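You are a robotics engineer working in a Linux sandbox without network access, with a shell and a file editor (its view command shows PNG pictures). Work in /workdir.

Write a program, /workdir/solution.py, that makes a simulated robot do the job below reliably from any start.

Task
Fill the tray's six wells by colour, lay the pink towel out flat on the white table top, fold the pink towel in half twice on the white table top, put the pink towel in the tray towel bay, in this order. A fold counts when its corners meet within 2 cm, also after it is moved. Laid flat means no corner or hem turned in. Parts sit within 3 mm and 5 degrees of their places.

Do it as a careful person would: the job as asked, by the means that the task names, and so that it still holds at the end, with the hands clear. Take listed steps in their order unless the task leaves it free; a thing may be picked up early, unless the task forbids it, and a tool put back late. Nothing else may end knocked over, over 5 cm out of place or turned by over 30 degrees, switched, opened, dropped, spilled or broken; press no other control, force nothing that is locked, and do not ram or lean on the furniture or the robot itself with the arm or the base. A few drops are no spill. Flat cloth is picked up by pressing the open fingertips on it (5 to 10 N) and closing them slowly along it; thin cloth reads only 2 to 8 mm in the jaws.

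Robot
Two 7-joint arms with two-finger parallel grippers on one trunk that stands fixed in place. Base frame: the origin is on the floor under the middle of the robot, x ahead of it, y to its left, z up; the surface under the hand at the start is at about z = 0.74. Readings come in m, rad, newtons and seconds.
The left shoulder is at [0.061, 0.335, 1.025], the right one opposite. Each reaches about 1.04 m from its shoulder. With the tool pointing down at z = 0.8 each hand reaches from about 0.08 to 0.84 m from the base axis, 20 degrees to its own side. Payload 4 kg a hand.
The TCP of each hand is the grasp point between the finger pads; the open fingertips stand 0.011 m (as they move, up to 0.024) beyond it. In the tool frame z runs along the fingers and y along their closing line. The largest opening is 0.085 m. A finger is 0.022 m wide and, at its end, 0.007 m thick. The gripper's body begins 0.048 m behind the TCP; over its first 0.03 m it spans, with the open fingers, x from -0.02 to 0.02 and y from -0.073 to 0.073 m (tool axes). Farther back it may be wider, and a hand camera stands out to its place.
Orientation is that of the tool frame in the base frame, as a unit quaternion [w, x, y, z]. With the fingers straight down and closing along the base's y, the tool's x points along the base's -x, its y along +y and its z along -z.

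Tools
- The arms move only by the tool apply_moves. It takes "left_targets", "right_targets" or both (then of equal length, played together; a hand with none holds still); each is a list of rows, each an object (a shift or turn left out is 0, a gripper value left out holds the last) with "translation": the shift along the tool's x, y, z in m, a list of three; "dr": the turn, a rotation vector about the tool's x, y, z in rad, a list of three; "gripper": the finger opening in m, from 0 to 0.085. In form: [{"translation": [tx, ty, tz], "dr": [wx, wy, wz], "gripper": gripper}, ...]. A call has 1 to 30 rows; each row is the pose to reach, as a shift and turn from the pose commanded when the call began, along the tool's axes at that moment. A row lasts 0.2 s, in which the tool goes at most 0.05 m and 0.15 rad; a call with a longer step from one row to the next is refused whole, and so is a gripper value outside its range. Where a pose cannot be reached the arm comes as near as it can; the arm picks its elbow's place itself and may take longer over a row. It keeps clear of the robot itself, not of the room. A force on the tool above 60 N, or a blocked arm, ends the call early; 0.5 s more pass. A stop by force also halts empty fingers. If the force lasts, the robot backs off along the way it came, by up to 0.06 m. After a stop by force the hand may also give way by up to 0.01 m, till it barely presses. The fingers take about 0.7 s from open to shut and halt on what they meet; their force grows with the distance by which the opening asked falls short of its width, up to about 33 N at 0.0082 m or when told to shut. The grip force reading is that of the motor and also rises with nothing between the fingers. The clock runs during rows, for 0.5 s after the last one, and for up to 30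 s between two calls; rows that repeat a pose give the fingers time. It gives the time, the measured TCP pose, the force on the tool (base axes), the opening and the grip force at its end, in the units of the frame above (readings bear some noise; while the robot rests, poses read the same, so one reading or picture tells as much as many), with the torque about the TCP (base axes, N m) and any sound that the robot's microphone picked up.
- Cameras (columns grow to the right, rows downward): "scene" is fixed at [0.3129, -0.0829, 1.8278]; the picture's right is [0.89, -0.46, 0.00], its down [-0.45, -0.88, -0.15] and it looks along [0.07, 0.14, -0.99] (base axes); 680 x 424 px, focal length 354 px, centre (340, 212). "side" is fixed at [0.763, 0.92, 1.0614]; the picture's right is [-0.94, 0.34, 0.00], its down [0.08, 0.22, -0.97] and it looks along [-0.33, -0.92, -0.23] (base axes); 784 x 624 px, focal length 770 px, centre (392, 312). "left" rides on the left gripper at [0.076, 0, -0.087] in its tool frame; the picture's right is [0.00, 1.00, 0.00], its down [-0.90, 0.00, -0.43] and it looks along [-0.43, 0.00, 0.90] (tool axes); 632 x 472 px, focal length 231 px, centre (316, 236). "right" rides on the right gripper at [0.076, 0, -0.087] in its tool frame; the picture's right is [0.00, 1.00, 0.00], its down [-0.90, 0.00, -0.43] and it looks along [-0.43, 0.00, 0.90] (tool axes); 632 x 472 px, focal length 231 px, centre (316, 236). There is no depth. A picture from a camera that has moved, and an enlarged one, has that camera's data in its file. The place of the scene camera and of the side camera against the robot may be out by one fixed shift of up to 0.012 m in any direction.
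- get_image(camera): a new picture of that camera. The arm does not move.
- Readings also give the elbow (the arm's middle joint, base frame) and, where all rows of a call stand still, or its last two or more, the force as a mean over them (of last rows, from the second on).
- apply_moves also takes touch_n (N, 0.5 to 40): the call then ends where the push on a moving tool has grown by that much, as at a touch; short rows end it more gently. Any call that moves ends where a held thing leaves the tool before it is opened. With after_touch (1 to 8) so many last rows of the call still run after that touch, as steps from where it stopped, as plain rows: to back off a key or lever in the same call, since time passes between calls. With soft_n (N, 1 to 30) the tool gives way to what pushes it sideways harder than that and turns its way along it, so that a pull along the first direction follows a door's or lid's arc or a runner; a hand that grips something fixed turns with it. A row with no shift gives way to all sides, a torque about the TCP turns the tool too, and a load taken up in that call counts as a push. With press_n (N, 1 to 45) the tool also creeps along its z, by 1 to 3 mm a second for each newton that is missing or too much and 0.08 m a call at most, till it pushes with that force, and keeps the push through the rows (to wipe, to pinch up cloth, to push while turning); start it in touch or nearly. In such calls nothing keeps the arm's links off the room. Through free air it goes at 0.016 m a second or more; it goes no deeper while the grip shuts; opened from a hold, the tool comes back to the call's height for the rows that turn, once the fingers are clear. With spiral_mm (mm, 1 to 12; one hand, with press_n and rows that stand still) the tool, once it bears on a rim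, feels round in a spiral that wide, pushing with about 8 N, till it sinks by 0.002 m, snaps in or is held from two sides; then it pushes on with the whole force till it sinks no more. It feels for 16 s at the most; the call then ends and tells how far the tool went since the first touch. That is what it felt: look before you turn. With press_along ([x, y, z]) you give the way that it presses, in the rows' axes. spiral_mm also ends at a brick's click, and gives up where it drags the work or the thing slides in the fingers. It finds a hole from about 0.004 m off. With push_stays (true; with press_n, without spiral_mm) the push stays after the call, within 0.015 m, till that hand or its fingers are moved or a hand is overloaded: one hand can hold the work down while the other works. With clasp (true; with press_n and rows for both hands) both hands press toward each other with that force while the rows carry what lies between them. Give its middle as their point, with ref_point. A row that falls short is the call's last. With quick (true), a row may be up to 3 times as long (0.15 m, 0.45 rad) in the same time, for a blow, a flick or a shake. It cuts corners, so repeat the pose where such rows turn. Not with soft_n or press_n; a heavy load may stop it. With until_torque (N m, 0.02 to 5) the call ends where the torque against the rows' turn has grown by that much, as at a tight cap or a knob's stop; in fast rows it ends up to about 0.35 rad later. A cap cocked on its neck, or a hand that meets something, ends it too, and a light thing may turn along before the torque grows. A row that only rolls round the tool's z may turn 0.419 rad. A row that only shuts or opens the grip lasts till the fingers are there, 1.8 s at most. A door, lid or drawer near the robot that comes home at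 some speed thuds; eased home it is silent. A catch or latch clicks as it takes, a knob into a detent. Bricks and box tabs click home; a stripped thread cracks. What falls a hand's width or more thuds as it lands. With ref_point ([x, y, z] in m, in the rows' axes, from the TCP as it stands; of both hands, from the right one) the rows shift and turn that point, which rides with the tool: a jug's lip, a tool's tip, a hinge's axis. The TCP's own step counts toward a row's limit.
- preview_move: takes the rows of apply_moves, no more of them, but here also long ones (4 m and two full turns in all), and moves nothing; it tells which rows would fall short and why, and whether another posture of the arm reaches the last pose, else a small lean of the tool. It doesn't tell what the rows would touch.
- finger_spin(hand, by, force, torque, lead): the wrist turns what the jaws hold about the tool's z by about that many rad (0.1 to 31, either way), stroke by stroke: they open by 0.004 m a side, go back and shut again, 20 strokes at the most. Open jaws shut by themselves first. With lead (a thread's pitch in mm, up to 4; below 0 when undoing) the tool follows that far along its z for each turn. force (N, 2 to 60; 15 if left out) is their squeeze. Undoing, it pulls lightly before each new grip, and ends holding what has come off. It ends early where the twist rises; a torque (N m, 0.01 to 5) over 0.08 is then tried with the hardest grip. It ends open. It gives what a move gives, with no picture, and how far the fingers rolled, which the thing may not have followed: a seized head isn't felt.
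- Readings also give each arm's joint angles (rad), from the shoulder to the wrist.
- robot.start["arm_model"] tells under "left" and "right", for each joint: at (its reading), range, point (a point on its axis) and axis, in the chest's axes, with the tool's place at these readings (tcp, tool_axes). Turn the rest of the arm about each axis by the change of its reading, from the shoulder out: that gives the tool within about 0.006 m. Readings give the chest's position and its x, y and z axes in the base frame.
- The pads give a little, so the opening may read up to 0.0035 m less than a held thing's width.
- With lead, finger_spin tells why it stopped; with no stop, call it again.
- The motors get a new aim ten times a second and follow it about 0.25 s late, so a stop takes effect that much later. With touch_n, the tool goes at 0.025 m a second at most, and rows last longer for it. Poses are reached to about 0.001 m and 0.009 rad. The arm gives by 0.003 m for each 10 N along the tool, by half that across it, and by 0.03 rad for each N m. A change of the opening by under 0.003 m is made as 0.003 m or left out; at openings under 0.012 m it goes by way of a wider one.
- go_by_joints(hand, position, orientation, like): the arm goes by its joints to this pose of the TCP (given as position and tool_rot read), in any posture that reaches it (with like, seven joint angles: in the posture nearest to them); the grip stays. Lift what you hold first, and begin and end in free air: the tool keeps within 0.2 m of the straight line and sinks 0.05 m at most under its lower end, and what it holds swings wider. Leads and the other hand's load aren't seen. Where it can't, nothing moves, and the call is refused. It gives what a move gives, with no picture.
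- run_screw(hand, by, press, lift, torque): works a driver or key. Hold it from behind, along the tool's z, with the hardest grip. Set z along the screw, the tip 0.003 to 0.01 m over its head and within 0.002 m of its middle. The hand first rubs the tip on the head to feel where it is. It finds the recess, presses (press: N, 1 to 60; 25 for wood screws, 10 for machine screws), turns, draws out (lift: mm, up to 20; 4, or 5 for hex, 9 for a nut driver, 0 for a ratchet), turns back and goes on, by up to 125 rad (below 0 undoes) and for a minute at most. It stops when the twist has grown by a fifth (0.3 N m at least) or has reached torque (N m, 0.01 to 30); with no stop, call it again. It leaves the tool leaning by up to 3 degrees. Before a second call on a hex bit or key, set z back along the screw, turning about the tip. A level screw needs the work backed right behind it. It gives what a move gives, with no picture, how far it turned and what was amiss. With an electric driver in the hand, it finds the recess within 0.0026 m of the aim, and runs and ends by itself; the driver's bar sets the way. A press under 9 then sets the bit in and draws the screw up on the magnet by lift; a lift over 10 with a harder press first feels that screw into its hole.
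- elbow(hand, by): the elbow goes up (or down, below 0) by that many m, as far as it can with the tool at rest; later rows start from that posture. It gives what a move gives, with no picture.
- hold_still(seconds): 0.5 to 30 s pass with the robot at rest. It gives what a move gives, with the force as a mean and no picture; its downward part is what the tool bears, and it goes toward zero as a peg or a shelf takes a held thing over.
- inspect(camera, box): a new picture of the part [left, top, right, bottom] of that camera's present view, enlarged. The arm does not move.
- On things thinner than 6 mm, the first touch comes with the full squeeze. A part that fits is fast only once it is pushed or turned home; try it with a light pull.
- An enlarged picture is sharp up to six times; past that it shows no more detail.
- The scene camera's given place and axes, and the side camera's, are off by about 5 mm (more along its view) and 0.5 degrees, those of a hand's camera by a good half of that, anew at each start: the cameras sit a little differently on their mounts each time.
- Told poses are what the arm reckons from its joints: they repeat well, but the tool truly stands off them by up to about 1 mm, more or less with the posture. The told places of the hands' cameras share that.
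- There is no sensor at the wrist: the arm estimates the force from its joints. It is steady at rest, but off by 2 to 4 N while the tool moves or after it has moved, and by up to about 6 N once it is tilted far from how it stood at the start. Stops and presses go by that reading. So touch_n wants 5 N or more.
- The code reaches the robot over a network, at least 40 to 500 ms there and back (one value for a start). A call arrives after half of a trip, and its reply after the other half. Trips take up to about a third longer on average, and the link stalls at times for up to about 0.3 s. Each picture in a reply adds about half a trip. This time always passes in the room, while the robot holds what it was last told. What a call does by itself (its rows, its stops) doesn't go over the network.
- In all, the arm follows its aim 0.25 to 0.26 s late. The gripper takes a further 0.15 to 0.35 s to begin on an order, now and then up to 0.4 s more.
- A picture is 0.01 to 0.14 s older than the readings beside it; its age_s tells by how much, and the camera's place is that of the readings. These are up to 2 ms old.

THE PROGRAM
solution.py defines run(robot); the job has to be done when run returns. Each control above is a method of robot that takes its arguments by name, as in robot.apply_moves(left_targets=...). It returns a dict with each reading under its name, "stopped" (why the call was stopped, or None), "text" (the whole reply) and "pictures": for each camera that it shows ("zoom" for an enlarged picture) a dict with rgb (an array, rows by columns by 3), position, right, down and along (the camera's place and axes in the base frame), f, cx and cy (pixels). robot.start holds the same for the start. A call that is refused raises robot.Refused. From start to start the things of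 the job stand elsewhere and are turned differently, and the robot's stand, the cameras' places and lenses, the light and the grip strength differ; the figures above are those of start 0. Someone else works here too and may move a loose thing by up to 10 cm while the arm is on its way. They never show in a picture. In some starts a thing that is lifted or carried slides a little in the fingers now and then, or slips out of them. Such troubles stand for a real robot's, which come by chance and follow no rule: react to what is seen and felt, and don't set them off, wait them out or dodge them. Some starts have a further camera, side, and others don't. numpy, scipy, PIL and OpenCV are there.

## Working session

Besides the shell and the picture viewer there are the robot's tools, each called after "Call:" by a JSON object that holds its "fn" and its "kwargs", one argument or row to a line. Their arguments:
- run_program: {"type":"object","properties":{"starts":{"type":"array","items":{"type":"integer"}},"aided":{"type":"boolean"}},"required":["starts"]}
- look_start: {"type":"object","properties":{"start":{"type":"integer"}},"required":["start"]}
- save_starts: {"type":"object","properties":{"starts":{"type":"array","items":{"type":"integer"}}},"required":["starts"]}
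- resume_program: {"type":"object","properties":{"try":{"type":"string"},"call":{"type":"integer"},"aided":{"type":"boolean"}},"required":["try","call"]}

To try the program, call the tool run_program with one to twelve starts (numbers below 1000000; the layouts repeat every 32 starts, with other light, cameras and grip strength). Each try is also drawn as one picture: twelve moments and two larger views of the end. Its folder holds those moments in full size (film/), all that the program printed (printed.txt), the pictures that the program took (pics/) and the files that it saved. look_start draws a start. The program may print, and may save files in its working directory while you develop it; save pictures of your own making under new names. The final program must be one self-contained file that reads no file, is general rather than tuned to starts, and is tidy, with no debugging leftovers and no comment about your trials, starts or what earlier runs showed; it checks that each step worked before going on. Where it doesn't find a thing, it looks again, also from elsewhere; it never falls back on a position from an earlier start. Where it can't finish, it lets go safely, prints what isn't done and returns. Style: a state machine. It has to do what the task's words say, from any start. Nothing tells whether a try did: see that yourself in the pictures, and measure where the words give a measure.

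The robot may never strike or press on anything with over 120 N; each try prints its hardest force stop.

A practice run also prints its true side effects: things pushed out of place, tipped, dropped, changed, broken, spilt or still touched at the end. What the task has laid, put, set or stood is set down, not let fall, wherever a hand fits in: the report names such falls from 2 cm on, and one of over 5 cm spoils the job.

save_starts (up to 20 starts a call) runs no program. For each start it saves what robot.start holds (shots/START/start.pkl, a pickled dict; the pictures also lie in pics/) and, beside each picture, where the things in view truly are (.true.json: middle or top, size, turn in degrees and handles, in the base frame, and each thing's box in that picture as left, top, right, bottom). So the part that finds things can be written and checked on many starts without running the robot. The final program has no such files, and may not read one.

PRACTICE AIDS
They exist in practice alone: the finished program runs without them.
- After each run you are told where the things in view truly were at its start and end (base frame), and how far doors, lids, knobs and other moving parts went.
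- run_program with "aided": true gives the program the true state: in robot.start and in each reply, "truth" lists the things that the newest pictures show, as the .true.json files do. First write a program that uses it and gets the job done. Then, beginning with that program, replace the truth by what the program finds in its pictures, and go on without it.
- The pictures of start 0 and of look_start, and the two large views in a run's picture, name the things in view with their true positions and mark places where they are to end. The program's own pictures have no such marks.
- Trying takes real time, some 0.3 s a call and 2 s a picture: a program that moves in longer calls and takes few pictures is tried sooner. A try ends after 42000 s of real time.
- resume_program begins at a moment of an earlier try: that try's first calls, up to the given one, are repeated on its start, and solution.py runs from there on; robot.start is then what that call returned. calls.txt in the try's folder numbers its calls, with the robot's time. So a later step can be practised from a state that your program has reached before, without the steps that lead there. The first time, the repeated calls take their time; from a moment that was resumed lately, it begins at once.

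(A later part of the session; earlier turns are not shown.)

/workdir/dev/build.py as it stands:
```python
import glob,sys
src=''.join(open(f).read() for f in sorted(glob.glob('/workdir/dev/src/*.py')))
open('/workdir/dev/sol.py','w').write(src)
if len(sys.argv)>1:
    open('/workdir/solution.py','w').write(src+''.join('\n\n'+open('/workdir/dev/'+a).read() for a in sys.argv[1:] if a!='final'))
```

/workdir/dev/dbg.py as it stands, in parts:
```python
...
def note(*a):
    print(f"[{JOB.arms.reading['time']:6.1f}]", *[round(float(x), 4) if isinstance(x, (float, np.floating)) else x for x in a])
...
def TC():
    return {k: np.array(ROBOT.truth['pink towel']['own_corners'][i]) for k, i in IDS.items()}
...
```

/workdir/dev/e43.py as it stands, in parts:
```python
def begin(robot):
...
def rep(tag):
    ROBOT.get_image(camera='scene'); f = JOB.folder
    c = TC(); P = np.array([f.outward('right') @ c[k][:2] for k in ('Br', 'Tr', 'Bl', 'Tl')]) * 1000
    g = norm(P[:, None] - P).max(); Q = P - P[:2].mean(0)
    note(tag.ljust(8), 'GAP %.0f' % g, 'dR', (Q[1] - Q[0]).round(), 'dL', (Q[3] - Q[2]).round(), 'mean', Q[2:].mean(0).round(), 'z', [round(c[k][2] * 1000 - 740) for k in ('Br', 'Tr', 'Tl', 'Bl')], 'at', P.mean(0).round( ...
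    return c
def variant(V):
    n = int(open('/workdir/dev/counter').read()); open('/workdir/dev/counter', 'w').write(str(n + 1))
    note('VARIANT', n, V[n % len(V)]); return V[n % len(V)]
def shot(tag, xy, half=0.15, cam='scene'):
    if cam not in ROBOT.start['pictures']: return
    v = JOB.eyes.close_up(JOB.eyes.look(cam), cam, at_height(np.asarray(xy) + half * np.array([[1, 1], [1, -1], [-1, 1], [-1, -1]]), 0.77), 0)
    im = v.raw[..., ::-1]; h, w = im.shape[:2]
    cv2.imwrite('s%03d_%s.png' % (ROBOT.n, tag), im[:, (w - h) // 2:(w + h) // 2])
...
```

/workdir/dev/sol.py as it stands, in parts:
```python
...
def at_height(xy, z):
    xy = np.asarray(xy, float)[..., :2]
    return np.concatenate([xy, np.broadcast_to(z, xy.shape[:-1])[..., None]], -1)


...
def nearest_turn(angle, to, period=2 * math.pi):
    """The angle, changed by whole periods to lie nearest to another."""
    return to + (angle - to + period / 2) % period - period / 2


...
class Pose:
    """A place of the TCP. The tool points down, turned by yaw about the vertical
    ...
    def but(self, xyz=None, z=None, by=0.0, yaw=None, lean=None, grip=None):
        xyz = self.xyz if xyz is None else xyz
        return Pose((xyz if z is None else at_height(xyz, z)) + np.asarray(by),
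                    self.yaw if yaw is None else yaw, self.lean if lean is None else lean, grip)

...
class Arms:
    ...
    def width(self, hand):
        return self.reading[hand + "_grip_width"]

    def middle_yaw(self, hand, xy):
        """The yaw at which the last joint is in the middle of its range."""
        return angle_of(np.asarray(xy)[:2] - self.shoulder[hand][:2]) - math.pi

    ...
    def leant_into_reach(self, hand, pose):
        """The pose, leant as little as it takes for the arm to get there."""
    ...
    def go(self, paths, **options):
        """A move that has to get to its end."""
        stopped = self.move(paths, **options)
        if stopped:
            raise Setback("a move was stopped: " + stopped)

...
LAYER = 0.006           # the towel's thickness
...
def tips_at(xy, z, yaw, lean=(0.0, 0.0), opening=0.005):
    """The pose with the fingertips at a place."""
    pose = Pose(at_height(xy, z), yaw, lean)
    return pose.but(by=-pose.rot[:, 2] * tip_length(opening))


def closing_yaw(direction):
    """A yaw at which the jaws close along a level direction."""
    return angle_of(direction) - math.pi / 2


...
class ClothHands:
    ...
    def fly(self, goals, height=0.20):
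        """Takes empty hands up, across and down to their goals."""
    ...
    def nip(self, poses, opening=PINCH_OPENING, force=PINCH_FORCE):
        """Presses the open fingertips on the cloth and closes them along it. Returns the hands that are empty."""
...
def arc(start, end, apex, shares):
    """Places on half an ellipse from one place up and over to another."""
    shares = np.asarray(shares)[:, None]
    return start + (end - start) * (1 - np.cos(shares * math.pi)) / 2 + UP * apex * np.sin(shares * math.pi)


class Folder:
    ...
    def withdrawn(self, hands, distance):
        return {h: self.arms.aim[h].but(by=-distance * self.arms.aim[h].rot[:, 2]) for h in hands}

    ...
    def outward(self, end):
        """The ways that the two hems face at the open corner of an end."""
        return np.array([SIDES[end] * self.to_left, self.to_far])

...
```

```bash
cd /workdir/dev; cat src/30_things.py src/40_wells.py
```

```text
# ------------------------------------------------------------------ the parts and the tray

@dataclass(frozen=True)
class Kind:
    """A part's shape: radii at heights above its foot, as far as it has its colour."""
    colour: str
    profile: tuple
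    height: float
    grip_at: float      # height of the place that is taken between the pads
    plain_at: tuple     # heights without a label

    @property
    def radius(self):
        return max(r for r, _ in self.profile)

    @property
    def has_head(self):
        return self.colour == "purple"

    @property
    def flat_top(self):
        return self.profile[-1][1] == self.height

    @property
    def grip_width(self):
        return 2 * (HEAD_RADIUS if self.has_head else self.radius)


HEAD_RADIUS, HEAD_AT, HEAD_HALF = 0.009, 0.104, 0.025
HEAD_PROFILE = ((0.005, -0.018), (0.009, -0.014), (0.009, 0.014), (0.005, 0.018))
KINDS = {k.colour: k for k in (
    Kind("green", ((.026, 0), (.027, .001), (.027, .045), (.026, .046)), .046, .037, (.008, .025, .042)),
    Kind("orange", ((.019, 0), (.020, .001), (.020, .0485), (.0185, .050)), .050, .038, (.006, .040, .048)),
    Kind("black", ((.0155, 0), (.0165, .001), (.0165, .0505), (.015, .052)), .052, .039, (.007, .042, .050)),
    Kind("red", ((.010, 0), (.011, .001), (.011, .0595), (.009, .062)), .062, .044, (.008, .045, .058)),
    Kind("blue", ((.013, 0), (.014, .001), (.014, .062), (.012, .069)), .086, .050, (.006, .016, .056)),
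    Kind("purple", ((.005, 0), (.006, .001), (.006, .088)), .113, .091, (.030, .050, .070, .104)))}

TRAY_HEIGHT = 0.024
TRAY_FLOOR = 0.005
RING_WIDTH = 0.006
TRAY_HALF = np.array([0.109, 0.152])    # along the row of wells, and from the bay to the wells
BAY_SHIFT = -0.044
BAY_HALF = 0.101
CIRCLE = heading(np.linspace(0, 2 * math.pi, 48, endpoint=False))


class Part:
    """A part at a place; the z of rot is its axis, the x that of the roller's head."""

    def __init__(self, kind, foot, rot=np.eye(3)):
        self.kind, self.foot, self.rot = kind, np.array(foot, float), rot

    def at(self, height):
        return self.foot + height * self.rot[:, 2]

    @property
    def tilt(self):
        return math.acos(np.clip(self.rot[2, 2], -1, 1))

    def pieces(self):
        pieces = [np.vstack([at_height(CIRCLE * r, z) for r, z in self.kind.profile])]
        if self.kind.has_head:
            head = np.vstack([at_height(CIRCLE * r, x) for r, x in HEAD_PROFILE])
            pieces.append(head[:, [2, 0, 1]] + UP * HEAD_AT)
        return [self.foot + p @ self.rot.T for p in pieces]

    def cap(self):
        """The piece that stands on the coloured body, if there is one."""
        radius, body_top = self.kind.profile[-1]
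        if self.kind.has_head or self.kind.flat_top:
            return []
        return [self.foot + np.vstack([at_height(CIRCLE * radius, z) for z in (body_top, self.kind.height)]) @ self.rot.T]

    def surface(self):
        """Points all over the part and under its overhang, for keeping clear of it."""
        kind = self.kind
        heights = np.linspace(0, kind.height, round(kind.height / 0.008))
        points = [at_height(CIRCLE[::3] * kind.radius, z) for z in heights]
        if kind.has_head:
            points += [at_height(CIRCLE[::12] * HEAD_RADIUS, x)[:, [2, 0, 1]] + UP * z
                       for x in np.linspace(-HEAD_HALF, HEAD_HALF, 7) for z in (HEAD_AT, 0.08, 0.055)]
        return self.foot + np.vstack(points) @ self.rot.T

    def fitted(self, view, freedoms, reach, above=0.0):
        """The part as its outline above a level fits the picture best, and the share of it that fits."""
        def outline(foot, rot):
            part = Part(self.kind, foot, rot)
            points, normals = silhouette(view, part.pieces(), part.cap())
            return [(self.kind.colour, points[points[:, 2] > above], normals[points[:, 2] > above])]
        foot, rot, share = fit_outline(view, outline, self.foot, self.rot, freedoms, reach)
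        return Part(self.kind, foot, rot), share

    def best_fitted(self, view, freedoms, offsets):
        """The best of several fits that begin at offsets from here."""
        fits = [Part(self.kind, self.foot + offset, self.rot).fitted(view, freedoms, 0.005) for offset in offsets]
        return max(fits, key=lambda fit: fit[1] - 8 * norm(fit[0].foot - self.foot))

    def overlap(self, view):
        """How well the part's outline and its colour cover each other near it, 0 to 1."""
        drawn = view.covered_by(self.pieces())
        rim = max(2, round(0.006 * view.f / norm(self.foot - view.place)))
        around = (cv2.dilate(drawn, np.ones((2 * rim + 1,) * 2)) > drawn) & (view.hidden == 0)
        drawn = drawn > view.covered_by(self.cap())
        inside = drawn & (view.hidden == 0)
        mask = view.mask(self.kind.colour)
        return max(0.0, (mask[inside].sum() - mask[around].sum()) / max(inside.sum(), 0.5 * drawn.sum(), 1))


def standing_scores(view, kind, feet):
    """For each foot, how much the view looks as if the part stood there (NaN if hidden).
    The top counts most, since a glossy side seen from above mirrors the table."""
    mask = view.mask(kind.colour)
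    facing = at_height(unit((view.place - feet)[:, :2]), 0.0)[:, None]
    aside = at_height(left_of(facing), 0.0)

    def ring(degrees, radius, heights):
        turn = heading(np.radians(degrees))
        around = feet[:, None] + radius * (turn[:, :1] * facing + turn[:, 1:] * aside)
        return view.project(np.concatenate([around + UP * z for z in heights], 1))
    inner = [ring([-40, 0, 40], 0.8 * kind.radius, kind.plain_at)]
    outer = [ring([-90, 90], kind.radius + 0.007, kind.plain_at[:3])]
    if kind.flat_top:
        inner.append(ring(range(0, 360, 20), kind.radius - 0.003, [kind.height]))
        outer.append(ring(range(105, 256, 30), kind.radius + 0.005, [kind.height]))
    inner, outer = np.concatenate(inner, 1), np.concatenate(outer, 1)
    scores = view.sample(mask, inner).mean(1) - view.sample(mask, outer).mean(1)
    return np.where(view.sees(inner).mean(1) > 0.8, scores, np.nan)


def find_standing(views, kind, feet):
    """The standing part among the given feet that the views agree on best, or None."""
    scores = np.array([standing_scores(v, kind, feet) for v in views])
    agreed = np.nansum(scores, 0) / (np.isfinite(scores).sum(0) + 0.3)
    best = agreed.argmax()
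    if agreed[best] < 0.25:
        return None
    able = [v for v, s in zip(views, scores) if s[best] > 0.2]
    view = min(able, key=lambda v: norm(v.place - feet[best]) / v.f)
    part = Part(kind, feet[best])
    if not kind.flat_top:
        sight = at_height(unit((feet[best] - view.place)[:2]), 0.0)
        spins = np.arange(0, math.pi, math.pi / 12) if kind.has_head else [0.0]

        def likeness(part):
            return sum(part.overlap(v) for v in able)
        part = max((Part(kind, part.foot, turn_about(UP * s)) for s in spins), key=likeness)
        part = max((Part(kind, part.foot + d * sight, part.rot) for d in np.arange(-0.021, 0.022, 0.003)), key=likeness)
    part, _ = part.fitted(view, shifts(LEVEL, 0.004) + turns([UP], 0.3 * kind.has_head), 0.005)
    return part if part.overlap(view) > 0.2 else None


def grid(low, high, step):
    xs, ys = (np.arange(a, b, step) for a, b in zip(low, high))
    return np.stack(np.meshgrid(xs, ys, indexing="ij"), -1)


class Tray:
    """The tray: the middle of its top, its turn, and each well's place on it by colour."""

    def __init__(self, top, rot, wells):
        self.top, self.rot, self.wells = np.array(top, float), rot, wells

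    def place(self, xy, z=0.0):
        return self.top + at_height(xy, z) @ self.rot.T

    def well(self, colour):
        return self.place(self.wells[colour])

    def seat(self, colour):
        return self.place(self.wells[colour], TRAY_FLOOR - TRAY_HEIGHT)

    def ring(self, colour, wider=0.0):
        return self.place(self.wells[colour] + CIRCLE * (KINDS[colour].radius + RING_WIDTH + wider))

    def rings(self):
        return np.vstack([self.ring(c) for c in self.wells])

    def covers(self, points, margin=0.0):
        return (np.abs(((at_height(points, 0.0) - self.top) @ self.rot)[..., :2]) < TRAY_HALF + margin).all(-1)

    def ring_outline(self, view, colour):
        points = self.ring(colour)
        pixels = view.project(points)
        normals = left_of(unit(np.roll(pixels, -1, 0) - np.roll(pixels, 1, 0)))
        return points, normals * np.sign(((pixels - pixels.mean(0)) * normals).sum())

    def fitted(self, view, reach, colours=None, rise=0.0):
        """The tray as its rings fit the picture best, and the share of them that fits."""
        def outline(top, rot):
            return [(c, *Tray(top, rot, self.wells).ring_outline(view, c)) for c in colours or self.wells]
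        middle = self.rings().mean(0) - self.top
        freedoms = shifts(LEVEL, reach) + shifts([UP], rise) + turns([UP], 5 * reach, middle)
        top, rot, share = fit_outline(view, outline, self.top, self.rot, freedoms, reach)
        return Tray(top, rot, self.wells), share

    def followed(self, view, reach=0.014):
        """Like fitted, for a tray that may have slid some way."""
        steps = at_height(grid((-reach, -reach), (reach, reach), 0.002).reshape(-1, 2), 0.0)
        score = -norm(steps)
        for colour in self.wells:
            inside, outside = (view.sample(view.mask(colour), view.project(self.ring(colour, wider) + steps[:, None]))
                               for wider in (-0.003, 0.003))
            score += (inside * (1 - outside)).sum(1)
        return Tray(self.top + steps[score.argmax()], self.rot, self.wells).fitted(view, 0.004)


def plan_map(views, colour, places, z):
    """For each place on a level, the share of the views that show the colour there."""
    shown = seen = 0
    for view in views:
        pixels = view.project(at_height(places, z))
        shown = shown + view.sample(view.mask(colour), pixels)
        seen = seen + view.sees(pixels)
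    return (shown / np.maximum(seen, 1)).astype(np.float32)


def largest_patch(mask):
    count, labels, stats, _ = cv2.connectedComponentsWithStats(mask.astype(np.uint8))
    return labels == 1 + stats[1:, cv2.CC_STAT_AREA].argmax() if count > 1 else np.zeros(mask.shape, bool)


def find_tray(views, table_z, wells=None):
    """The tray by its wood, and the wells by their coloured rings unless they are known."""
    step, top_z = 0.002, table_z + TRAY_HEIGHT
    places = grid((0.15, -0.5), (0.95, 0.7), step)
    wood = cv2.morphologyEx((plan_map(views, "wood", places, top_z) > 0.4).astype(np.uint8),
                            cv2.MORPH_CLOSE, np.ones((3, 3)))
    wood = largest_patch(wood)
    if wood.sum() < 50:
        return None
    middle, sides, degrees = cv2.minAreaRect((places[wood] * 1000).astype(np.float32))
    if np.abs(np.sort(sides) / 2000 - TRAY_HALF).max() > 0.012:
        return None
    rot = turn_about(UP * math.radians(degrees + (90 if sides[0] > sides[1] else 0)))
    tray = Tray(at_height(np.array(middle) / 1000, top_z), rot, wells or {})
    strip = grid((-TRAY_HALF[0], BAY_SHIFT + BAY_HALF), TRAY_HALF, step)

    def colours_on(spots):
        return {c: plan_map(views, c, tray.place(spots), top_z) for c in KINDS}
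    ends = [colours_on(strip), colours_on(-strip)]
    amounts = [sum(np.sqrt(m.sum()) for m in end.values()) for end in ends]
    if amounts[1] > amounts[0]:
        tray.rot = rot @ turn_about(UP * math.pi)
    if not wells:
        for colour, shown in ends[int(amounts[1] > amounts[0])].items():
            radius = (KINDS[colour].radius + RING_WIDTH) / step
            distance = norm(grid((-25, -25), (26, 26), 1))
            disc, around = distance < radius, np.abs(distance - radius - 2) < 1.5
            match = cv2.filter2D(shown, -1, disc / disc.sum() - around / around.sum(), borderType=cv2.BORDER_CONSTANT)
            if match.max() < 0.25:
                return None
            tray.wells[colour] = strip[np.unravel_index(match.argmax(), match.shape)]
    return tray


def calibrate(views, tray):
    """Finds the camera's seat on its mount, the tray's height and the wells' exact places
    from views of the rings from several sides. Returns mount, tray and the misfit."""
    colours = list(tray.wells)
    edges = []
    for view in views:
        pixels, which = [], []
        near, _ = tray.followed(view)
        for k, colour in enumerate(colours):
            alone, share = near.fitted(view, 0.004, [colour], rise=0.008)
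            points, normals = alone.ring_outline(view, colour)
            offset, found, _ = view.edges(colour, view.project(points), normals, 4)
            if share > 0.5:
                pixels.append((view.project(points) + offset[:, None] * normals)[found])
                which += [k] * found.sum()
        if pixels:
            edges.append((view, np.vstack(pixels), np.array(which)))
    if len(edges) < 3 or len(set(np.concatenate([which for _, _, which in edges]))) < len(colours):
        raise Setback("the wells' rings are not seen well enough")
    radii = np.array([KINDS[c].radius + RING_WIDTH for c in colours])
    doubts = np.r_[[0.003] * 3, [0.006] * 3, 0.0003, 0.0003, [0.01] * 2 * len(colours)]
    first = np.array([tray.well(c)[:2] for c in colours])

    def misfits(x):
        values = x * doubts
        centres = first + values[8:].reshape(-1, 2)
        result = []
        for view, pixels, which in edges:
            view.remount(values[:6])
            ground = view.on_level(pixels, tray.top[2] + values[6])[:, :2]
            result.append((norm(ground - centres[which]) - radii[which] - values[7]) / 0.0005)
        return np.concatenate(result + [x])
    solution = least_squares(misfits, np.zeros(len(doubts)), loss="soft_l1")
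    values = solution.x * doubts
    centres = at_height(first + values[8:].reshape(-1, 2), 0.0)
    shift = at_height((centres[:, :2] - first).mean(0), values[6])
    wells = dict(zip(colours, ((centres - at_height(tray.top + shift, 0.0)) @ tray.rot)[:, :2]))
    return values[:6], Tray(tray.top + shift, tray.rot, wells), 0.0005 * np.median(np.abs(solution.fun))



# ------------------------------------------------------------------ filling the wells

PAD_DEPTH = 0.012       # from the fingertips to the middle of the hold
APPROACH_GAP = 0.014    # how much wider than a part the jaws are as they come down
RELEASE_GAP = 0.007
SQUEEZE = 0.004
TILTS = (0.0, -0.15, 0.15, -0.3, 0.3, -0.42)
TRAVEL_HEIGHT = 0.165   # of the TCP over the table; the fingers clear every part


def hold_pose(kind, foot, yaw, tilt):
    """The pose that holds a standing part, tilted about the jaws' closing line."""
    pose = Pose(foot, yaw, tilt * heading(yaw))
    return pose.but(by=UP * kind.grip_at - pose.rot[:, 2] * (tip_length(kind.grip_width) - PAD_DEPTH))


def risk(clearance):
    return 30 * np.exp(-np.minimum(clearance, 0.03) / 0.002)


class Holds:
    """The reachable poses that hold a part at a place, and what each of them risks."""
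< truncated lines 321-374 >
...vel(self, pose, height=TRAVEL_HEIGHT):
        """Goes up, across and down to a pose."""
        now = self.arms.aim[self.hand]
        level = self.eyes.table_z + height
        path = [self.arms.leant_into_reach(self.hand, p.but(z=level)) if p.xyz[2] < level else p for p in (now, pose)]
        across = [self.arms.leant_into_reach(self.hand, path[0].towards(path[1], k / 6)) for k in range(1, 6)]
        far = norm(pose.xyz - now.xyz) > 0.1
        self.arms.go({self.hand: [path[0].but(), *(across if far else []), path[1], pose]})

    def places_near(self, middle, reach, step=0.004):
        feet = at_height(grid(middle[:2] - reach, middle[:2] + reach, step).reshape(-1, 2), self.eyes.table_z)
        return feet[~self.tray.covers(feet)]

    def locate_tray(self):
        """Finds the tray, and learns from its rings how the hand's camera sits."""
        views = []
        for view in self.lookouts():
            views.append(view)
            tray = find_tray(views, self.eyes.table_z)
            if tray:
                break
        else:
            raise Setback("the tray is not in sight")
        middle = tray.rings().mean(0)
        views = []
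        for turn in (-1.6, 0.0, 1.6):
            pose = Pose(at_height(middle, self.eyes.table_z + TRAVEL_HEIGHT), self.arms.middle_yaw(self.hand, middle) + turn)
            self.travel(self.arms.leant_into_reach(self.hand, pose.but(by=-0.025 * pose.rot[:, 0])))
            views.append(self.eyes.close_up(self.eyes.look(self.hand), self.hand, tray.rings(), margin=25))
        mount, tray, misfit = calibrate(views, tray)
        if misfit > 0.0003:
            raise Setback("the views of the rings do not agree")
        self.eyes.mount[self.hand], self.tray = mount, tray
        note('mount', mount * 1000, misfit, tray.top, 'cam-tcp', (views[-1].told_place - self.arms.pose(self.hand).xyz - self.arms.pose(self.hand).rot @ [.0763, 0, -.087]) * 1000)
        return "survey"

    def follow_tray(self, views):
        """Brings the tray's place up to date; says whether it was seen."""
        for view in views:
            for guess in (self.tray, find_tray([view], self.eyes.table_z, self.tray.wells)):
                if guess:
                    tray, share = guess.followed(view)
                    if share > 0.5:
                        self.tray = tray
                        return True
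        return False

    def survey(self):
        """Finds the parts that are not yet in their wells."""
        views = []
        wanted = [colour for colour in KINDS if colour not in self.seated]
        for view in self.lookouts():
            views.append(view)
            if len(views) > 1:
                self.follow_tray(views)
                for seen in views:
                    self.hide_wells(seen)
                feet = self.places_near(np.array([0.6, 0.15]), np.array([0.38, 0.45]))
                found = {colour: find_standing(views, KINDS[colour], feet) for colour in wanted}
                self.loose = {colour: part for colour, part in found.items() if part}
                if len(self.loose) == len(wanted):
                    break
        if not self.loose:
            raise Setback("no part is in sight")
        note('found', {c: terr(p) for c, p in self.loose.items()})
        self.map_clutter(views)
        return "choose"

    def map_clutter(self, views):
        """Notes where the towel and the wooden things are, to keep the fingers off them."""
        places = grid((0.2, -0.3), (0.98, 0.6), 0.006).reshape(-1, 2)
        for part in self.loose.values():
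            places = places[norm(places - part.foot[:2]) > part.kind.radius + 0.006]
        table_z = self.eyes.table_z
        self.clutter = np.vstack([at_height(places[plan_map(views, colour, places, table_z + seen_at) > 0.7], table_z + top)
                                  for colour, seen_at, top in (("wood", 0.024, 0.024), ("pink", 0.015, 0.04))])

    # -- planning

    def holds(self, colour):
        """The holds on a part where it stands and in its well."""
        loose = {c: part.surface() for c, part in self.loose.items() if c != colour}
        seats = {c: self.in_well(c).surface() for c in KINDS if c != colour}
        nothing = np.zeros((0, 3))
        part = self.loose[colour]
        return (Holds(self.arms, self.hand, part, APPROACH_GAP, loose,
                      np.vstack([self.clutter, *(seats[c] for c in self.seated)]), not part.kind.has_head),
                Holds(self.arms, self.hand, self.in_well(colour), RELEASE_GAP, seats,
                      np.vstack([nothing, *loose.values()])))

    @staticmethod
    def best_transfer(holds, loose, seated):
        """The cost of the best way to move a part, the poses that take and set it, and their tilt."""
        ways = [(holds[0].best(loose, tilt), holds[1].best(seated, tilt), tilt) for tilt in TILTS]
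        take, put, tilt = min(ways, key=lambda way: way[0][0] + way[1][0])
        return take[0] + put[0], take[1], put[1], tilt

    def choose(self):
        """Picks the part to go on with, from the order that leaves the fingers most room."""
        if len(self.seated) == len(KINDS):
            return "check wells"
        if not self.loose:
            return "survey"
        holds = {colour: self.holds(colour) for colour in self.loose}

        @functools.cache
        def best_order(left):
            if not left:
                return 0.0, None
            seated = set(KINDS) - left - (set(KINDS) - set(self.loose) - set(self.seated))
            return min((self.best_transfer(holds[c], left, seated)[0] + best_order(left - {c})[0]
                        + 0.01 * len(left) * KINDS[c].height, c) for c in left)
        self.target = best_order(frozenset(self.loose))[1]
        self.plan(holds[self.target])
        return "approach"

    def plan(self, holds):
        cost, self.take_at, self.set_at, self.tilt = self.best_transfer(holds, self.loose, self.seated)
        if cost >= 1e6:
            raise Setback(f"the {self.target} part is out of reach")

    # -- moving a part

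    def sight_target(self, reach):
        """Finds the target anew, in an enlarged picture. Returns the whole view and how far it has moved."""
        before = self.loose[self.target]
        whole = self.eyes.look(self.hand)
        self.hide_wells(whole)
        part = find_standing([whole], before.kind, self.places_near(before.foot, reach, 0.003))
        if part is None:
            raise Setback(f"the {self.target} part is no longer where it was")
        view = self.eyes.close_up(whole, self.hand, np.vstack(part.pieces()))
        sight = at_height(unit((part.foot - view.place)[:2]), 0.0)
        part, share = part.best_fitted(view, shifts(LEVEL, 0.005) + turns([UP], 0.3 * part.kind.has_head),
                                       np.outer([0, -0.007, 0.007], sight))
        if share < 0.3:
            raise Setback(f"the {self.target} part's outline is not clear")
        note('sight', self.target, part.foot, share, terr(part))
        self.loose[self.target] = part
        return whole, norm(part.foot - before.foot)

    def approach(self):
        """Goes over the target and takes a closer look at it and at its neighbours."""
        kind = KINDS[self.target]
        height = max(TRAVEL_HEIGHT, kind.height + 0.07)
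        over = self.take_at.but(z=self.eyes.table_z + height, grip=kind.grip_width + APPROACH_GAP)
        self.travel(self.arms.leant_into_reach(self.hand, over))
        whole, moved = self.sight_target(0.13)
        for colour, part in self.loose.items():
            if colour != self.target and norm(part.foot - self.loose[self.target].foot) < 0.16:
                self.loose[colour] = find_standing([whole], part.kind, self.places_near(part.foot, 0.12)) or part
        yaw = self.take_at.yaw
        self.plan(self.holds(self.target))
        return "approach" if moved > 0.03 or abs(self.take_at.yaw - yaw) > 0.8 else "grasp"

    def grasp(self):
        """Comes down round the target, closes on it and notes how it sits in the hand."""
        arms, hand, kind = self.arms, self.hand, KINDS[self.target]
        above = UP * (kind.height - kind.grip_at + PAD_DEPTH + 0.018)
        self.travel(self.take_at.but(by=above), max(TRAVEL_HEIGHT, kind.height + 0.07))
        if self.sight_target(0.03)[1] > 0.008:
            return "approach"
        part = self.loose[self.target]
        yaw = nearest_turn(angle_of(part.rot[:, 0]), self.take_at.yaw, math.pi) if kind.has_head else self.take_at.yaw
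        pose = hold_pose(kind, part.foot, yaw, self.tilt)
        arms.go({hand: pose.but(by=above - UP * 0.008)})
        arms.go({hand: pose}, touch_n=7)
        arms.grip(hand, kind.grip_width - SQUEEZE)
        if not self.has_part():
            raise Setback(f"the jaws missed the {self.target} part")
        pose = arms.pose(hand)
        self.held = Part(kind, (part.foot - pose.xyz) @ pose.rot * [1, 0, 1], pose.rot.T @ part.rot)
        del self.loose[self.target]
        return "carry"

    def has_part(self):
        width = KINDS[self.target].grip_width
        return abs(self.arms.width(self.hand) - width) < 0.003 and self.arms.reading[self.hand + "_grasp_force"] > 6

    def carried(self, pose):
        return Part(self.held.kind, pose.xyz + pose.rot @ self.held.foot, pose.rot @ self.held.rot)

    def upright_at(self, foot):
        """The pose that holds the carried part upright with its foot at a place."""
        axis = self.carried(self.set_at).rot[:, 2]
        rot = turn_about(np.cross(axis, UP)) @ self.set_at.rot
        return Pose.of(foot - rot @ self.held.foot, rot, self.set_at.yaw)

    def headroom(self, start, end):
        """The height over the table at which a carried part's foot clears what is on its way."""
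        way = np.linspace(start[:2], end[:2], 20)
        parts = [*self.loose.values(), *map(self.in_well, self.seated)]
        tops = [p.at(p.kind.height)[2] - self.eyes.table_z for p in parts if norm(way - p.foot[:2]).min() < 0.12]
        return max([0.065, *tops]) + 0.02

    def carry(self):
        """Takes the part to a place just beyond its well, from which the camera sees both apart."""
        part, well = self.carried(self.arms.pose(self.hand)), self.tray.well(self.target)
        beyond = well[:2] + (1.7 * part.kind.radius + 0.003) * heading(self.set_at.yaw)
        pose = self.upright_at(at_height(beyond, self.eyes.table_z + self.headroom(part.foot, well)))
        self.travel(self.arms.leant_into_reach(self.hand, pose), pose.xyz[2] - self.eyes.table_z)
        if self.sight_well() > 0.015:
            seats = {c: self.in_well(c).surface() for c in self.seated}
            holds = Holds(self.arms, self.hand, self.in_well(self.target), RELEASE_GAP, seats, np.zeros((0, 3)))
            self.set_at = holds.best(self.seated, self.tilt)[1] or self.set_at
            return "carry"
        return "insert"

    def sight_well(self):
        """Measures the part in the hand and the tray in one picture. Returns how far the well has moved."""
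        if not self.has_part():
            raise Setback(f"the {self.target} part has slipped out")
        pose, before = self.arms.pose(self.hand), self.tray.well(self.target)
        part = self.carried(pose)
        whole = self.eyes.look(self.hand)
        self.hide_parts(whole, part)
        if not self.follow_tray([whole]):
            raise Setback("the tray is no longer where it was")
        view = self.eyes.close_up(whole, self.hand, np.vstack([*part.pieces(), self.tray.ring(self.target, 0.012)]))
        across, closing, pivot = at_height(heading(pose.yaw), 0.0), pose.rot[:, 1], part.rot[:, 2] * part.kind.grip_at
        freedoms = (shifts([across], 0.003) + shifts([closing], 0.0015) + shifts([UP], 0.0005)
                    + turns([closing], 0.06, pivot) + turns([across], 0.04 if part.kind.has_head else 0.005, pivot))
        fitted, share = part.best_fitted(view, freedoms, np.outer([0, -0.007, 0.007], across))
        note('held', self.target, (fitted.foot - part.foot) * 1000, 'share', share, 'tilt', math.degrees(fitted.tilt), terr(fitted))
        if share > 0.25:
            part = fitted
            self.held = Part(part.kind, (part.foot - pose.xyz) @ pose.rot, pose.rot.T @ part.rot)
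        self.hide_parts(view, part)
        tray, share = self.tray.fitted(view, 0.003)
        if share > 0.4:
            self.tray = tray
        return norm(self.tray.well(self.target) - before)

    def hide_parts(self, view, *more):
        for part in (*map(self.in_well, self.seated), *more):
            view.hide(part.pieces() + part.cap(), 2)

    def hide_wells(self, view):
        view.hide([self.tray.ring(colour, 0.003) for colour in KINDS])
        self.hide_parts(view)

    def insert(self):
        """Lowers the part into its well, feeling for the floor. A touch on the rim tells anew how
        far the foot stands out of the jaws."""
        arms, hand = self.arms, self.hand
        well, seat = self.tray.well(self.target), self.tray.seat(self.target)
        over = self.upright_at(at_height(well, self.carried(arms.aim[hand]).foot[2]))
        arms.go({hand: [arms.leant_into_reach(hand, over), self.upright_at(well + UP * 0.022)]}, speed=0.15, rest=1)
        touched = arms.move({hand: self.upright_at(seat - UP * 0.008)}, touch_n=7)
        if not self.has_part():
            raise Setback(f"the {self.target} part has slipped out")
        pose = arms.pose(hand)
        rise = self.carried(pose).foot[2] - well[2]
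        note('rise', rise * 1000, touched and touched[:60], terr(self.carried(pose)))
        if rise < -0.004:
            return "release"
        self.held.foot += pose.rot.T @ UP * (-0.0005 - rise)
        return "carry"

    def release(self):
        """Lets go of the part, withdraws and looks whether it sits in its well."""
        arms, hand, colour = self.arms, self.hand, self.target
        spin = angle_of(self.carried(arms.pose(hand)).rot[:, 0])
        arms.grip(hand, KINDS[colour].grip_width + RELEASE_GAP)
        self.held = None
        self.seated[colour] = turn_about(UP * spin)
        arms.go({hand: arms.aim[hand].but(by=UP * 0.06)}, speed=0.15)
        return "choose"

    def check(self):
        """Looks at the wells from two sides: what stands out of each has to be its part."""
        middle = self.tray.rings().mean(0)
        views = []
        for turn in (-1.3, 0.0, 1.3):
            pose = Pose(at_height(middle, self.eyes.table_z + 0.22), self.arms.middle_yaw(self.hand, middle) + turn)
            self.travel(self.arms.leant_into_reach(self.hand, pose.but(by=0.04 * pose.rot[:, 0])))
            points = np.vstack([piece for colour in KINDS for piece in self.in_well(colour).pieces()])
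            views.append(self.eyes.close_up(self.eyes.look(self.hand), self.hand, points))
        stash('wells', views=views, tray=self.tray, seated=self.seated)
        return "find room"
```

```bash
cd /workdir/dev; sed -n 22,82p src/40_wells.py; ls ../runs | tail -15
```

```text
class Holds:
    """The reachable poses that hold a part at a place, and what each of them risks."""

    def __init__(self, arms, hand, part, gap, others, clutter, any_spin=True):
        kind = part.kind
        middle = arms.middle_yaw(hand, part.foot)
        first, count = (0.0, 24) if any_spin else (angle_of(part.rot[:, 0]), 2)
        yaws = [nearest_turn(first + 2 * math.pi * k / count, middle) for k in range(count)]
        options = [(tilt, hold_pose(kind, part.foot, yaw, tilt)) for yaw in yaws for tilt in TILTS]
        options = [(tilt, pose) for tilt, pose in options
                   if arms.reaches(hand, pose) and arms.reaches(hand, pose.but(by=UP * 0.06))]
        self.tilts = np.array([tilt for tilt, _ in options])
        self.poses = [pose for _, pose in options]

        def clearances(points):
            points = points[norm((points - part.foot)[:, :2]) < 0.14]
            return np.array([pose.clearance(kind.grip_width + gap, points).min(initial=1.0) for pose in self.poses])
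        self.own_cost = (np.abs(self.tilts) + 0.1 * np.array([pose.yaw - middle for pose in self.poses]) ** 2
                         + 0.1 * risk(clearances(clutter)))
        self.risks = {colour: risk(clearances(points)) for colour, points in others.items()}

    def best(self, present, tilt):
        """The cost and the pose of the best hold at a tilt, among the parts that are present."""
        costs = self.own_cost + sum(self.risks[colour] for colour in present if colour in self.risks)
        costs = np.where(self.tilts == tilt, costs, 1e6)
        return (costs.min(), self.poses[costs.argmin()]) if self.poses else (1e6, None)


class WellFiller:
    """The states that bring the parts to their wells."""

    def __init__(self, arms, eyes):
        self.arms, self.eyes = arms, eyes
        self.hand = "left"
        self.tray = None
        self.loose = {}             # the parts on the table, by colour
        self.seated = {}            # the turn of each part that is in its well
        self.clutter = np.zeros((0, 3))
        self.target = None          # the colour in work
        self.take_at = self.set_at = self.tilt = None
        self.held = None            # the part in the hand, in the tool's frame

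    # -- looking

    def in_well(self, colour):
        return Part(KINDS[colour], self.tray.seat(colour), self.seated.get(colour, np.eye(3)))

    def lookouts(self):
        """Views of the table from one place after another."""
        for x, y, lean in ((0.42, 0.22, 0.0), (0.66, 0.25, 0.3), (0.50, 0.45, 0.1), (0.52, 0.0, 0.2)):
            yaw = nearest_turn(math.pi, self.arms.middle_yaw(self.hand, (x, y)))
            pose = Pose((x, y, self.eyes.table_z + 0.33), yaw, (lean, 0.0))
            self.travel(self.arms.leant_into_reach(self.hand, pose))
            yield self.eyes.look(self.hand)

    def travel(self, pose, height=TRAVEL_HEIGHT):
        """Goes up, across and down to a pose."""
        now = self.arms.aim[self.hand]
        level = self.eyes.table_z + height
        path = [self.arms.leant_into_reach(self.hand, p.but(z=level)) if p.xyz[2] < level else p for p in (now, pose)]
053_start10
053_start11
053_start12
053_start13
053_start2
053_start3
053_start5
053_start6
053_start7
053_start8
054_start5
055_start5
056_start5
057_start5
058_start5
```

```bash
cd /workdir/runs; cat ../dev/f2.py; python3 ../dev/f2.py '053_*'
```

```text
import re,sys,glob,numpy as np
np.set_printoptions(precision=0,suppress=True,linewidth=200)
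def tl(l):
    t=l.split(); return {t[i]:np.array(t[i+1:i+4],float) for i in range(3,19,4)}, l.split('|')[1].split()
F=lambda v:'%3.0f,%3.0f'%tuple(v[:2])
for f in sorted(sum([glob.glob(p+'/log.txt') for p in sys.argv[1:]],[])):
    T={};n=0;name=f.split('/')[0][9:]
    for l in open(f):
        if 'TELL' in l and 'Tr' in l: T[l.split()[1]]=tl(l)
        if '== match corners' in l: n+=1
        if '== first fold' in l: n=0;T={}
        if re.match(r'(first|check first|compare|match|second|stow|check bay)[a-z ]*:',l): print(name,'   ',n,l.strip()[:100])
        if 'packet corners' in l: pk=l
        m=re.search(r'\]\] ([\d.]+)$',l)
        if m: gap=float(m[1])
        if 'PARAMS' in l and 'end2' in T:
            c=T['end2'][0]; P=np.array([c[k][:2] for k in ('Br','Tr','Bl','Tl')]); P=np.c_[-P[:,1],P[:,0]]
            P-=P[:2].mean(0); g=np.linalg.norm(P[:,None]-P,axis=-1).max()
            p=T['pinched2'][0]; dl=p['Tl']-p['Bl']; t=T['top2'][0]
            print(name.ljust(2),'n',n,l.split('PARAMS')[1].strip().ljust(20),'w',T['pinched2'][1][-1],'dR',F(P[1]-P[0]),'dL',F(P[3]-P[2]),'mean',F(P[2:].mean(0)),'Bl',F(P[2]),'z',c['Bl'][2],c['Tl'][2],'GAP %.0f'%g,'est %.0f'%gap,'Rmoved',F(c['Br']-t['Br']))
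        if 'TELL stowed' in l:
            c=T['stowed'][0]; P=np.array([c[k][:2] for k in ('Br','Tr','Bl','Tl')]); print(name,'   stowed GAP %.0f'%np.linalg.norm(P[:,None]-P,axis=-1).max(),T['pinched3'][1])
0  n 2 0.058 (0.1, 0.108)   w w10.5 dR   8,  1 dL   9, 12 mean  14, -4 Bl  10,-10 z 29.0 4.0 GAP 23 est 17 Rmoved   1,  0
0     1 second fold: a move was stopped: out of reach
1  n 1 0.058 (0.1, 0.108)   w w8.0 dR   3, -1 dL  18, -7 mean  18,  5 Bl   8,  8 z 23.0 9.0 GAP 28 est 27 Rmoved   0,  0
1     1 second fold: the pinch has not caught both layers
10 n 1 0.058 (0.1, 0.108)   w w9.6 dR   2, -9 dL  14,  2 mean  16, -2 Bl   9, -4 z 20.0 10.0 GAP 25 est 19 Rmoved   1,  0
10     4 compare corners: the first fold's corners do not meet
10 n 2 0.058 (0.1, 0.108)   w w8.1 dR   8,  0 dL   9,  0 mean   4,  6 Bl   0,  6 z 20.0 13.0 GAP 14 est 20 Rmoved   0, -1
10     2 stow: the pinch has not caught all four layers
11 n 1 0.058 (0.1, 0.108)   w w10.3 dR   8,  1 dL  38, -2 mean  -9,  0 Bl -28,  2 z 48.0 26.0 GAP 38 est 27 Rmoved   0,  0
12     1 second fold: the pinch has not caught both layers
13 n 1 0.058 (0.1, 0.108)   w w8.6 dR   4, -2 dL  10, 15 mean  12, -4 Bl   7,-11 z 26.0 4.0 GAP 19 est 17 Rmoved   0,  0
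13 n 1 0.052 (0.1, 0.108)   w w9.4 dR   8, -5 dL  47, -3 mean  -6,  2 Bl -30,  4 z 47.0 23.0 GAP 47 est 37 Rmoved   0,  0
13     1 stow: the pinch has not caught all four layers
13 n 1 0.064 (0.12, 0.11)   w w8.2 dR   8, -6 dL  32,  6 mean  -8,  2 Bl -24, -1 z 48.0 11.0 GAP 33 est 30 Rmoved   0,  0
13     1 stow: the pinch has not caught all four layers
2     1 second fold: the pinch has not caught both layers
2     1 second fold: a move was stopped: out of reach
3     2 second fold: the pinch has not caught both layers
3     4 compare corners: the first fold's corners do not meet
3     1 second fold: a move was stopped: out of reach
5  n 1 0.058 (0.1, 0.108)   w w8.3 dR  10,  0 dL  10,  6 mean   5,  3 Bl   0,  0 z 22.0 15.0 GAP 16 est 17 Rmoved   0,  0
5     4 compare corners: the first fold's corners do not meet
5  n 1 0.052 (0.1, 0.108)   w w8.0 dR  10, -2 dL   7,  7 mean  12, -0 Bl   9, -4 z 19.0 8.0 GAP 21 est 23 Rmoved   0,  1
5     1 stow: the pinch has not caught all four layers
6  n 1 0.058 (0.1, 0.108)   w w8.4 dR   9, -6 dL 103, 13 mean -38,  6 Bl -90,  0 z 36.0 8.0 GAP 104 est 92 Rmoved   0,  0
6  n 1 0.052 (0.12, 0.11)   w w8.0 dR   9, -6 dL  14,  2 mean  22,  6 Bl  14,  5 z 16.0 10.0 GAP 33 est 34 Rmoved   0,  0
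6  n 1 0.052 (0.1, 0.108)   w w10.0 dR   9, -5 dL   6,  3 mean   8,  8 Bl   6,  6 z 17.0 9.0 GAP 17 est 24 Rmoved   1,  0
6     1 stow: the pinch has not caught all four layers
7  n 1 0.058 (0.1, 0.108)   w w7.9 dR   6, -1 dL  11,  3 mean  12, 10 Bl   6,  8 z 18.0 13.0 GAP 23 est 21 Rmoved   0,  0
7     0 check first fold: a move was stopped: out of reach
```

```bash
cd /workdir/dev; cat > e45.py <<'EOT'
CANDS = ['053_start5/k16', '051_start18/k04']
def relay2(lean, back, press, landing, shift=(0, 0), inset=0.035, side=0.05, opening=0.046, force=7.5, apex=(0.171, 0.108), end_z=0.032):
    f, cloth, arms, tz = JOB.folder, JOB.cloth, JOB.arms, 0.74
    c = TC(); L, F = f.to_left, f.to_far
    stack = (c['Br'][:2] + c['Tr'][:2]) / 2; Bl = c['Bl'][:2]
    goal = stack + 0.004 * L + np.array(shift) @ f.outward('right')
    start = Bl + inset * L - side * F
    yaw = nearest_turn(closing_yaw(L), arms.middle_yaw('right', start), math.pi)
    def tips(xyz, ln=0.0): return arms.leant_into_reach('right', tips_at(xyz, xyz[2], yaw, -ln * L))
    cloth.nip({'right': arms.leant_into_reach('right', tips_at(start, tz + 4 * LAYER, yaw, opening=opening))}, opening, force)
    note('w', arms.width('right')); rep('pinched')
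    low = at_height(start + 0.02 * L, tz + 0.024)
    top = at_height(goal + apex[0] * L - side * F, tz + apex[1])
    rise = arc(low, at_height(2 * top - low, low[2]), top[2] - low[2], np.arange(1, 7) / 12)
    arms.go({'right': [tips(x) for x in rise]}, speed=0.2, rest=1)
    c = rep('top'); shot('top', stack + 0.09 * L - 0.07 * F, 0.14, 'side')
    new = (c['Br'][:2] + c['Tr'][:2]) / 2; goal = goal + new - stack
    end = at_height(goal + landing * L - side * F, tz + end_z)
    over = end - at_height(back * L, -1.6 * back)
    fall = arc(at_height(2 * top - over, over[2]), over, top[2] - over[2], np.arange(7, 13) / 12)
    arms.go({'right': [tips(x, lean * min(1, k / 5)) for k, x in enumerate(fall, 1)] + [tips(end, lean)]}, speed=0.15)
    rep('down'); shot('down', stack + 0.09 * L - 0.07 * F, 0.14, 'side')
    arms.go({'right': arms.aim['right'].but(grip=opening)}, **(dict(press_n=press) if press else {}))
    arms.go({'right': [f.withdrawn(['right'], 0.06)['right']]})
    c = rep('RESULT'); note('LANDED Bl-goal', f.outward('right') @ (c['Bl'][:2] - goal) * 1000)
    cloth.fly({'right': Pose([0.45, -0.42, 1.0], yaw)}); shot('end', stack + 0.075 * (L - F), 0.11)
def run(robot):
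    begin(robot); rep('before')
    v = variant([(0, 0, 0, 0.058), (0.5, 0, 0, 0.058), (0, 0.012, 5, 0.045)])
    for shift in ((0, 0), (0.0, -0.008), (0, 0.004)):
        relay2(*v, shift=shift)
EOT
echo 0 > counter; python3 build.py dbg.py e43.py e45.py
```

```text
(no output)
```

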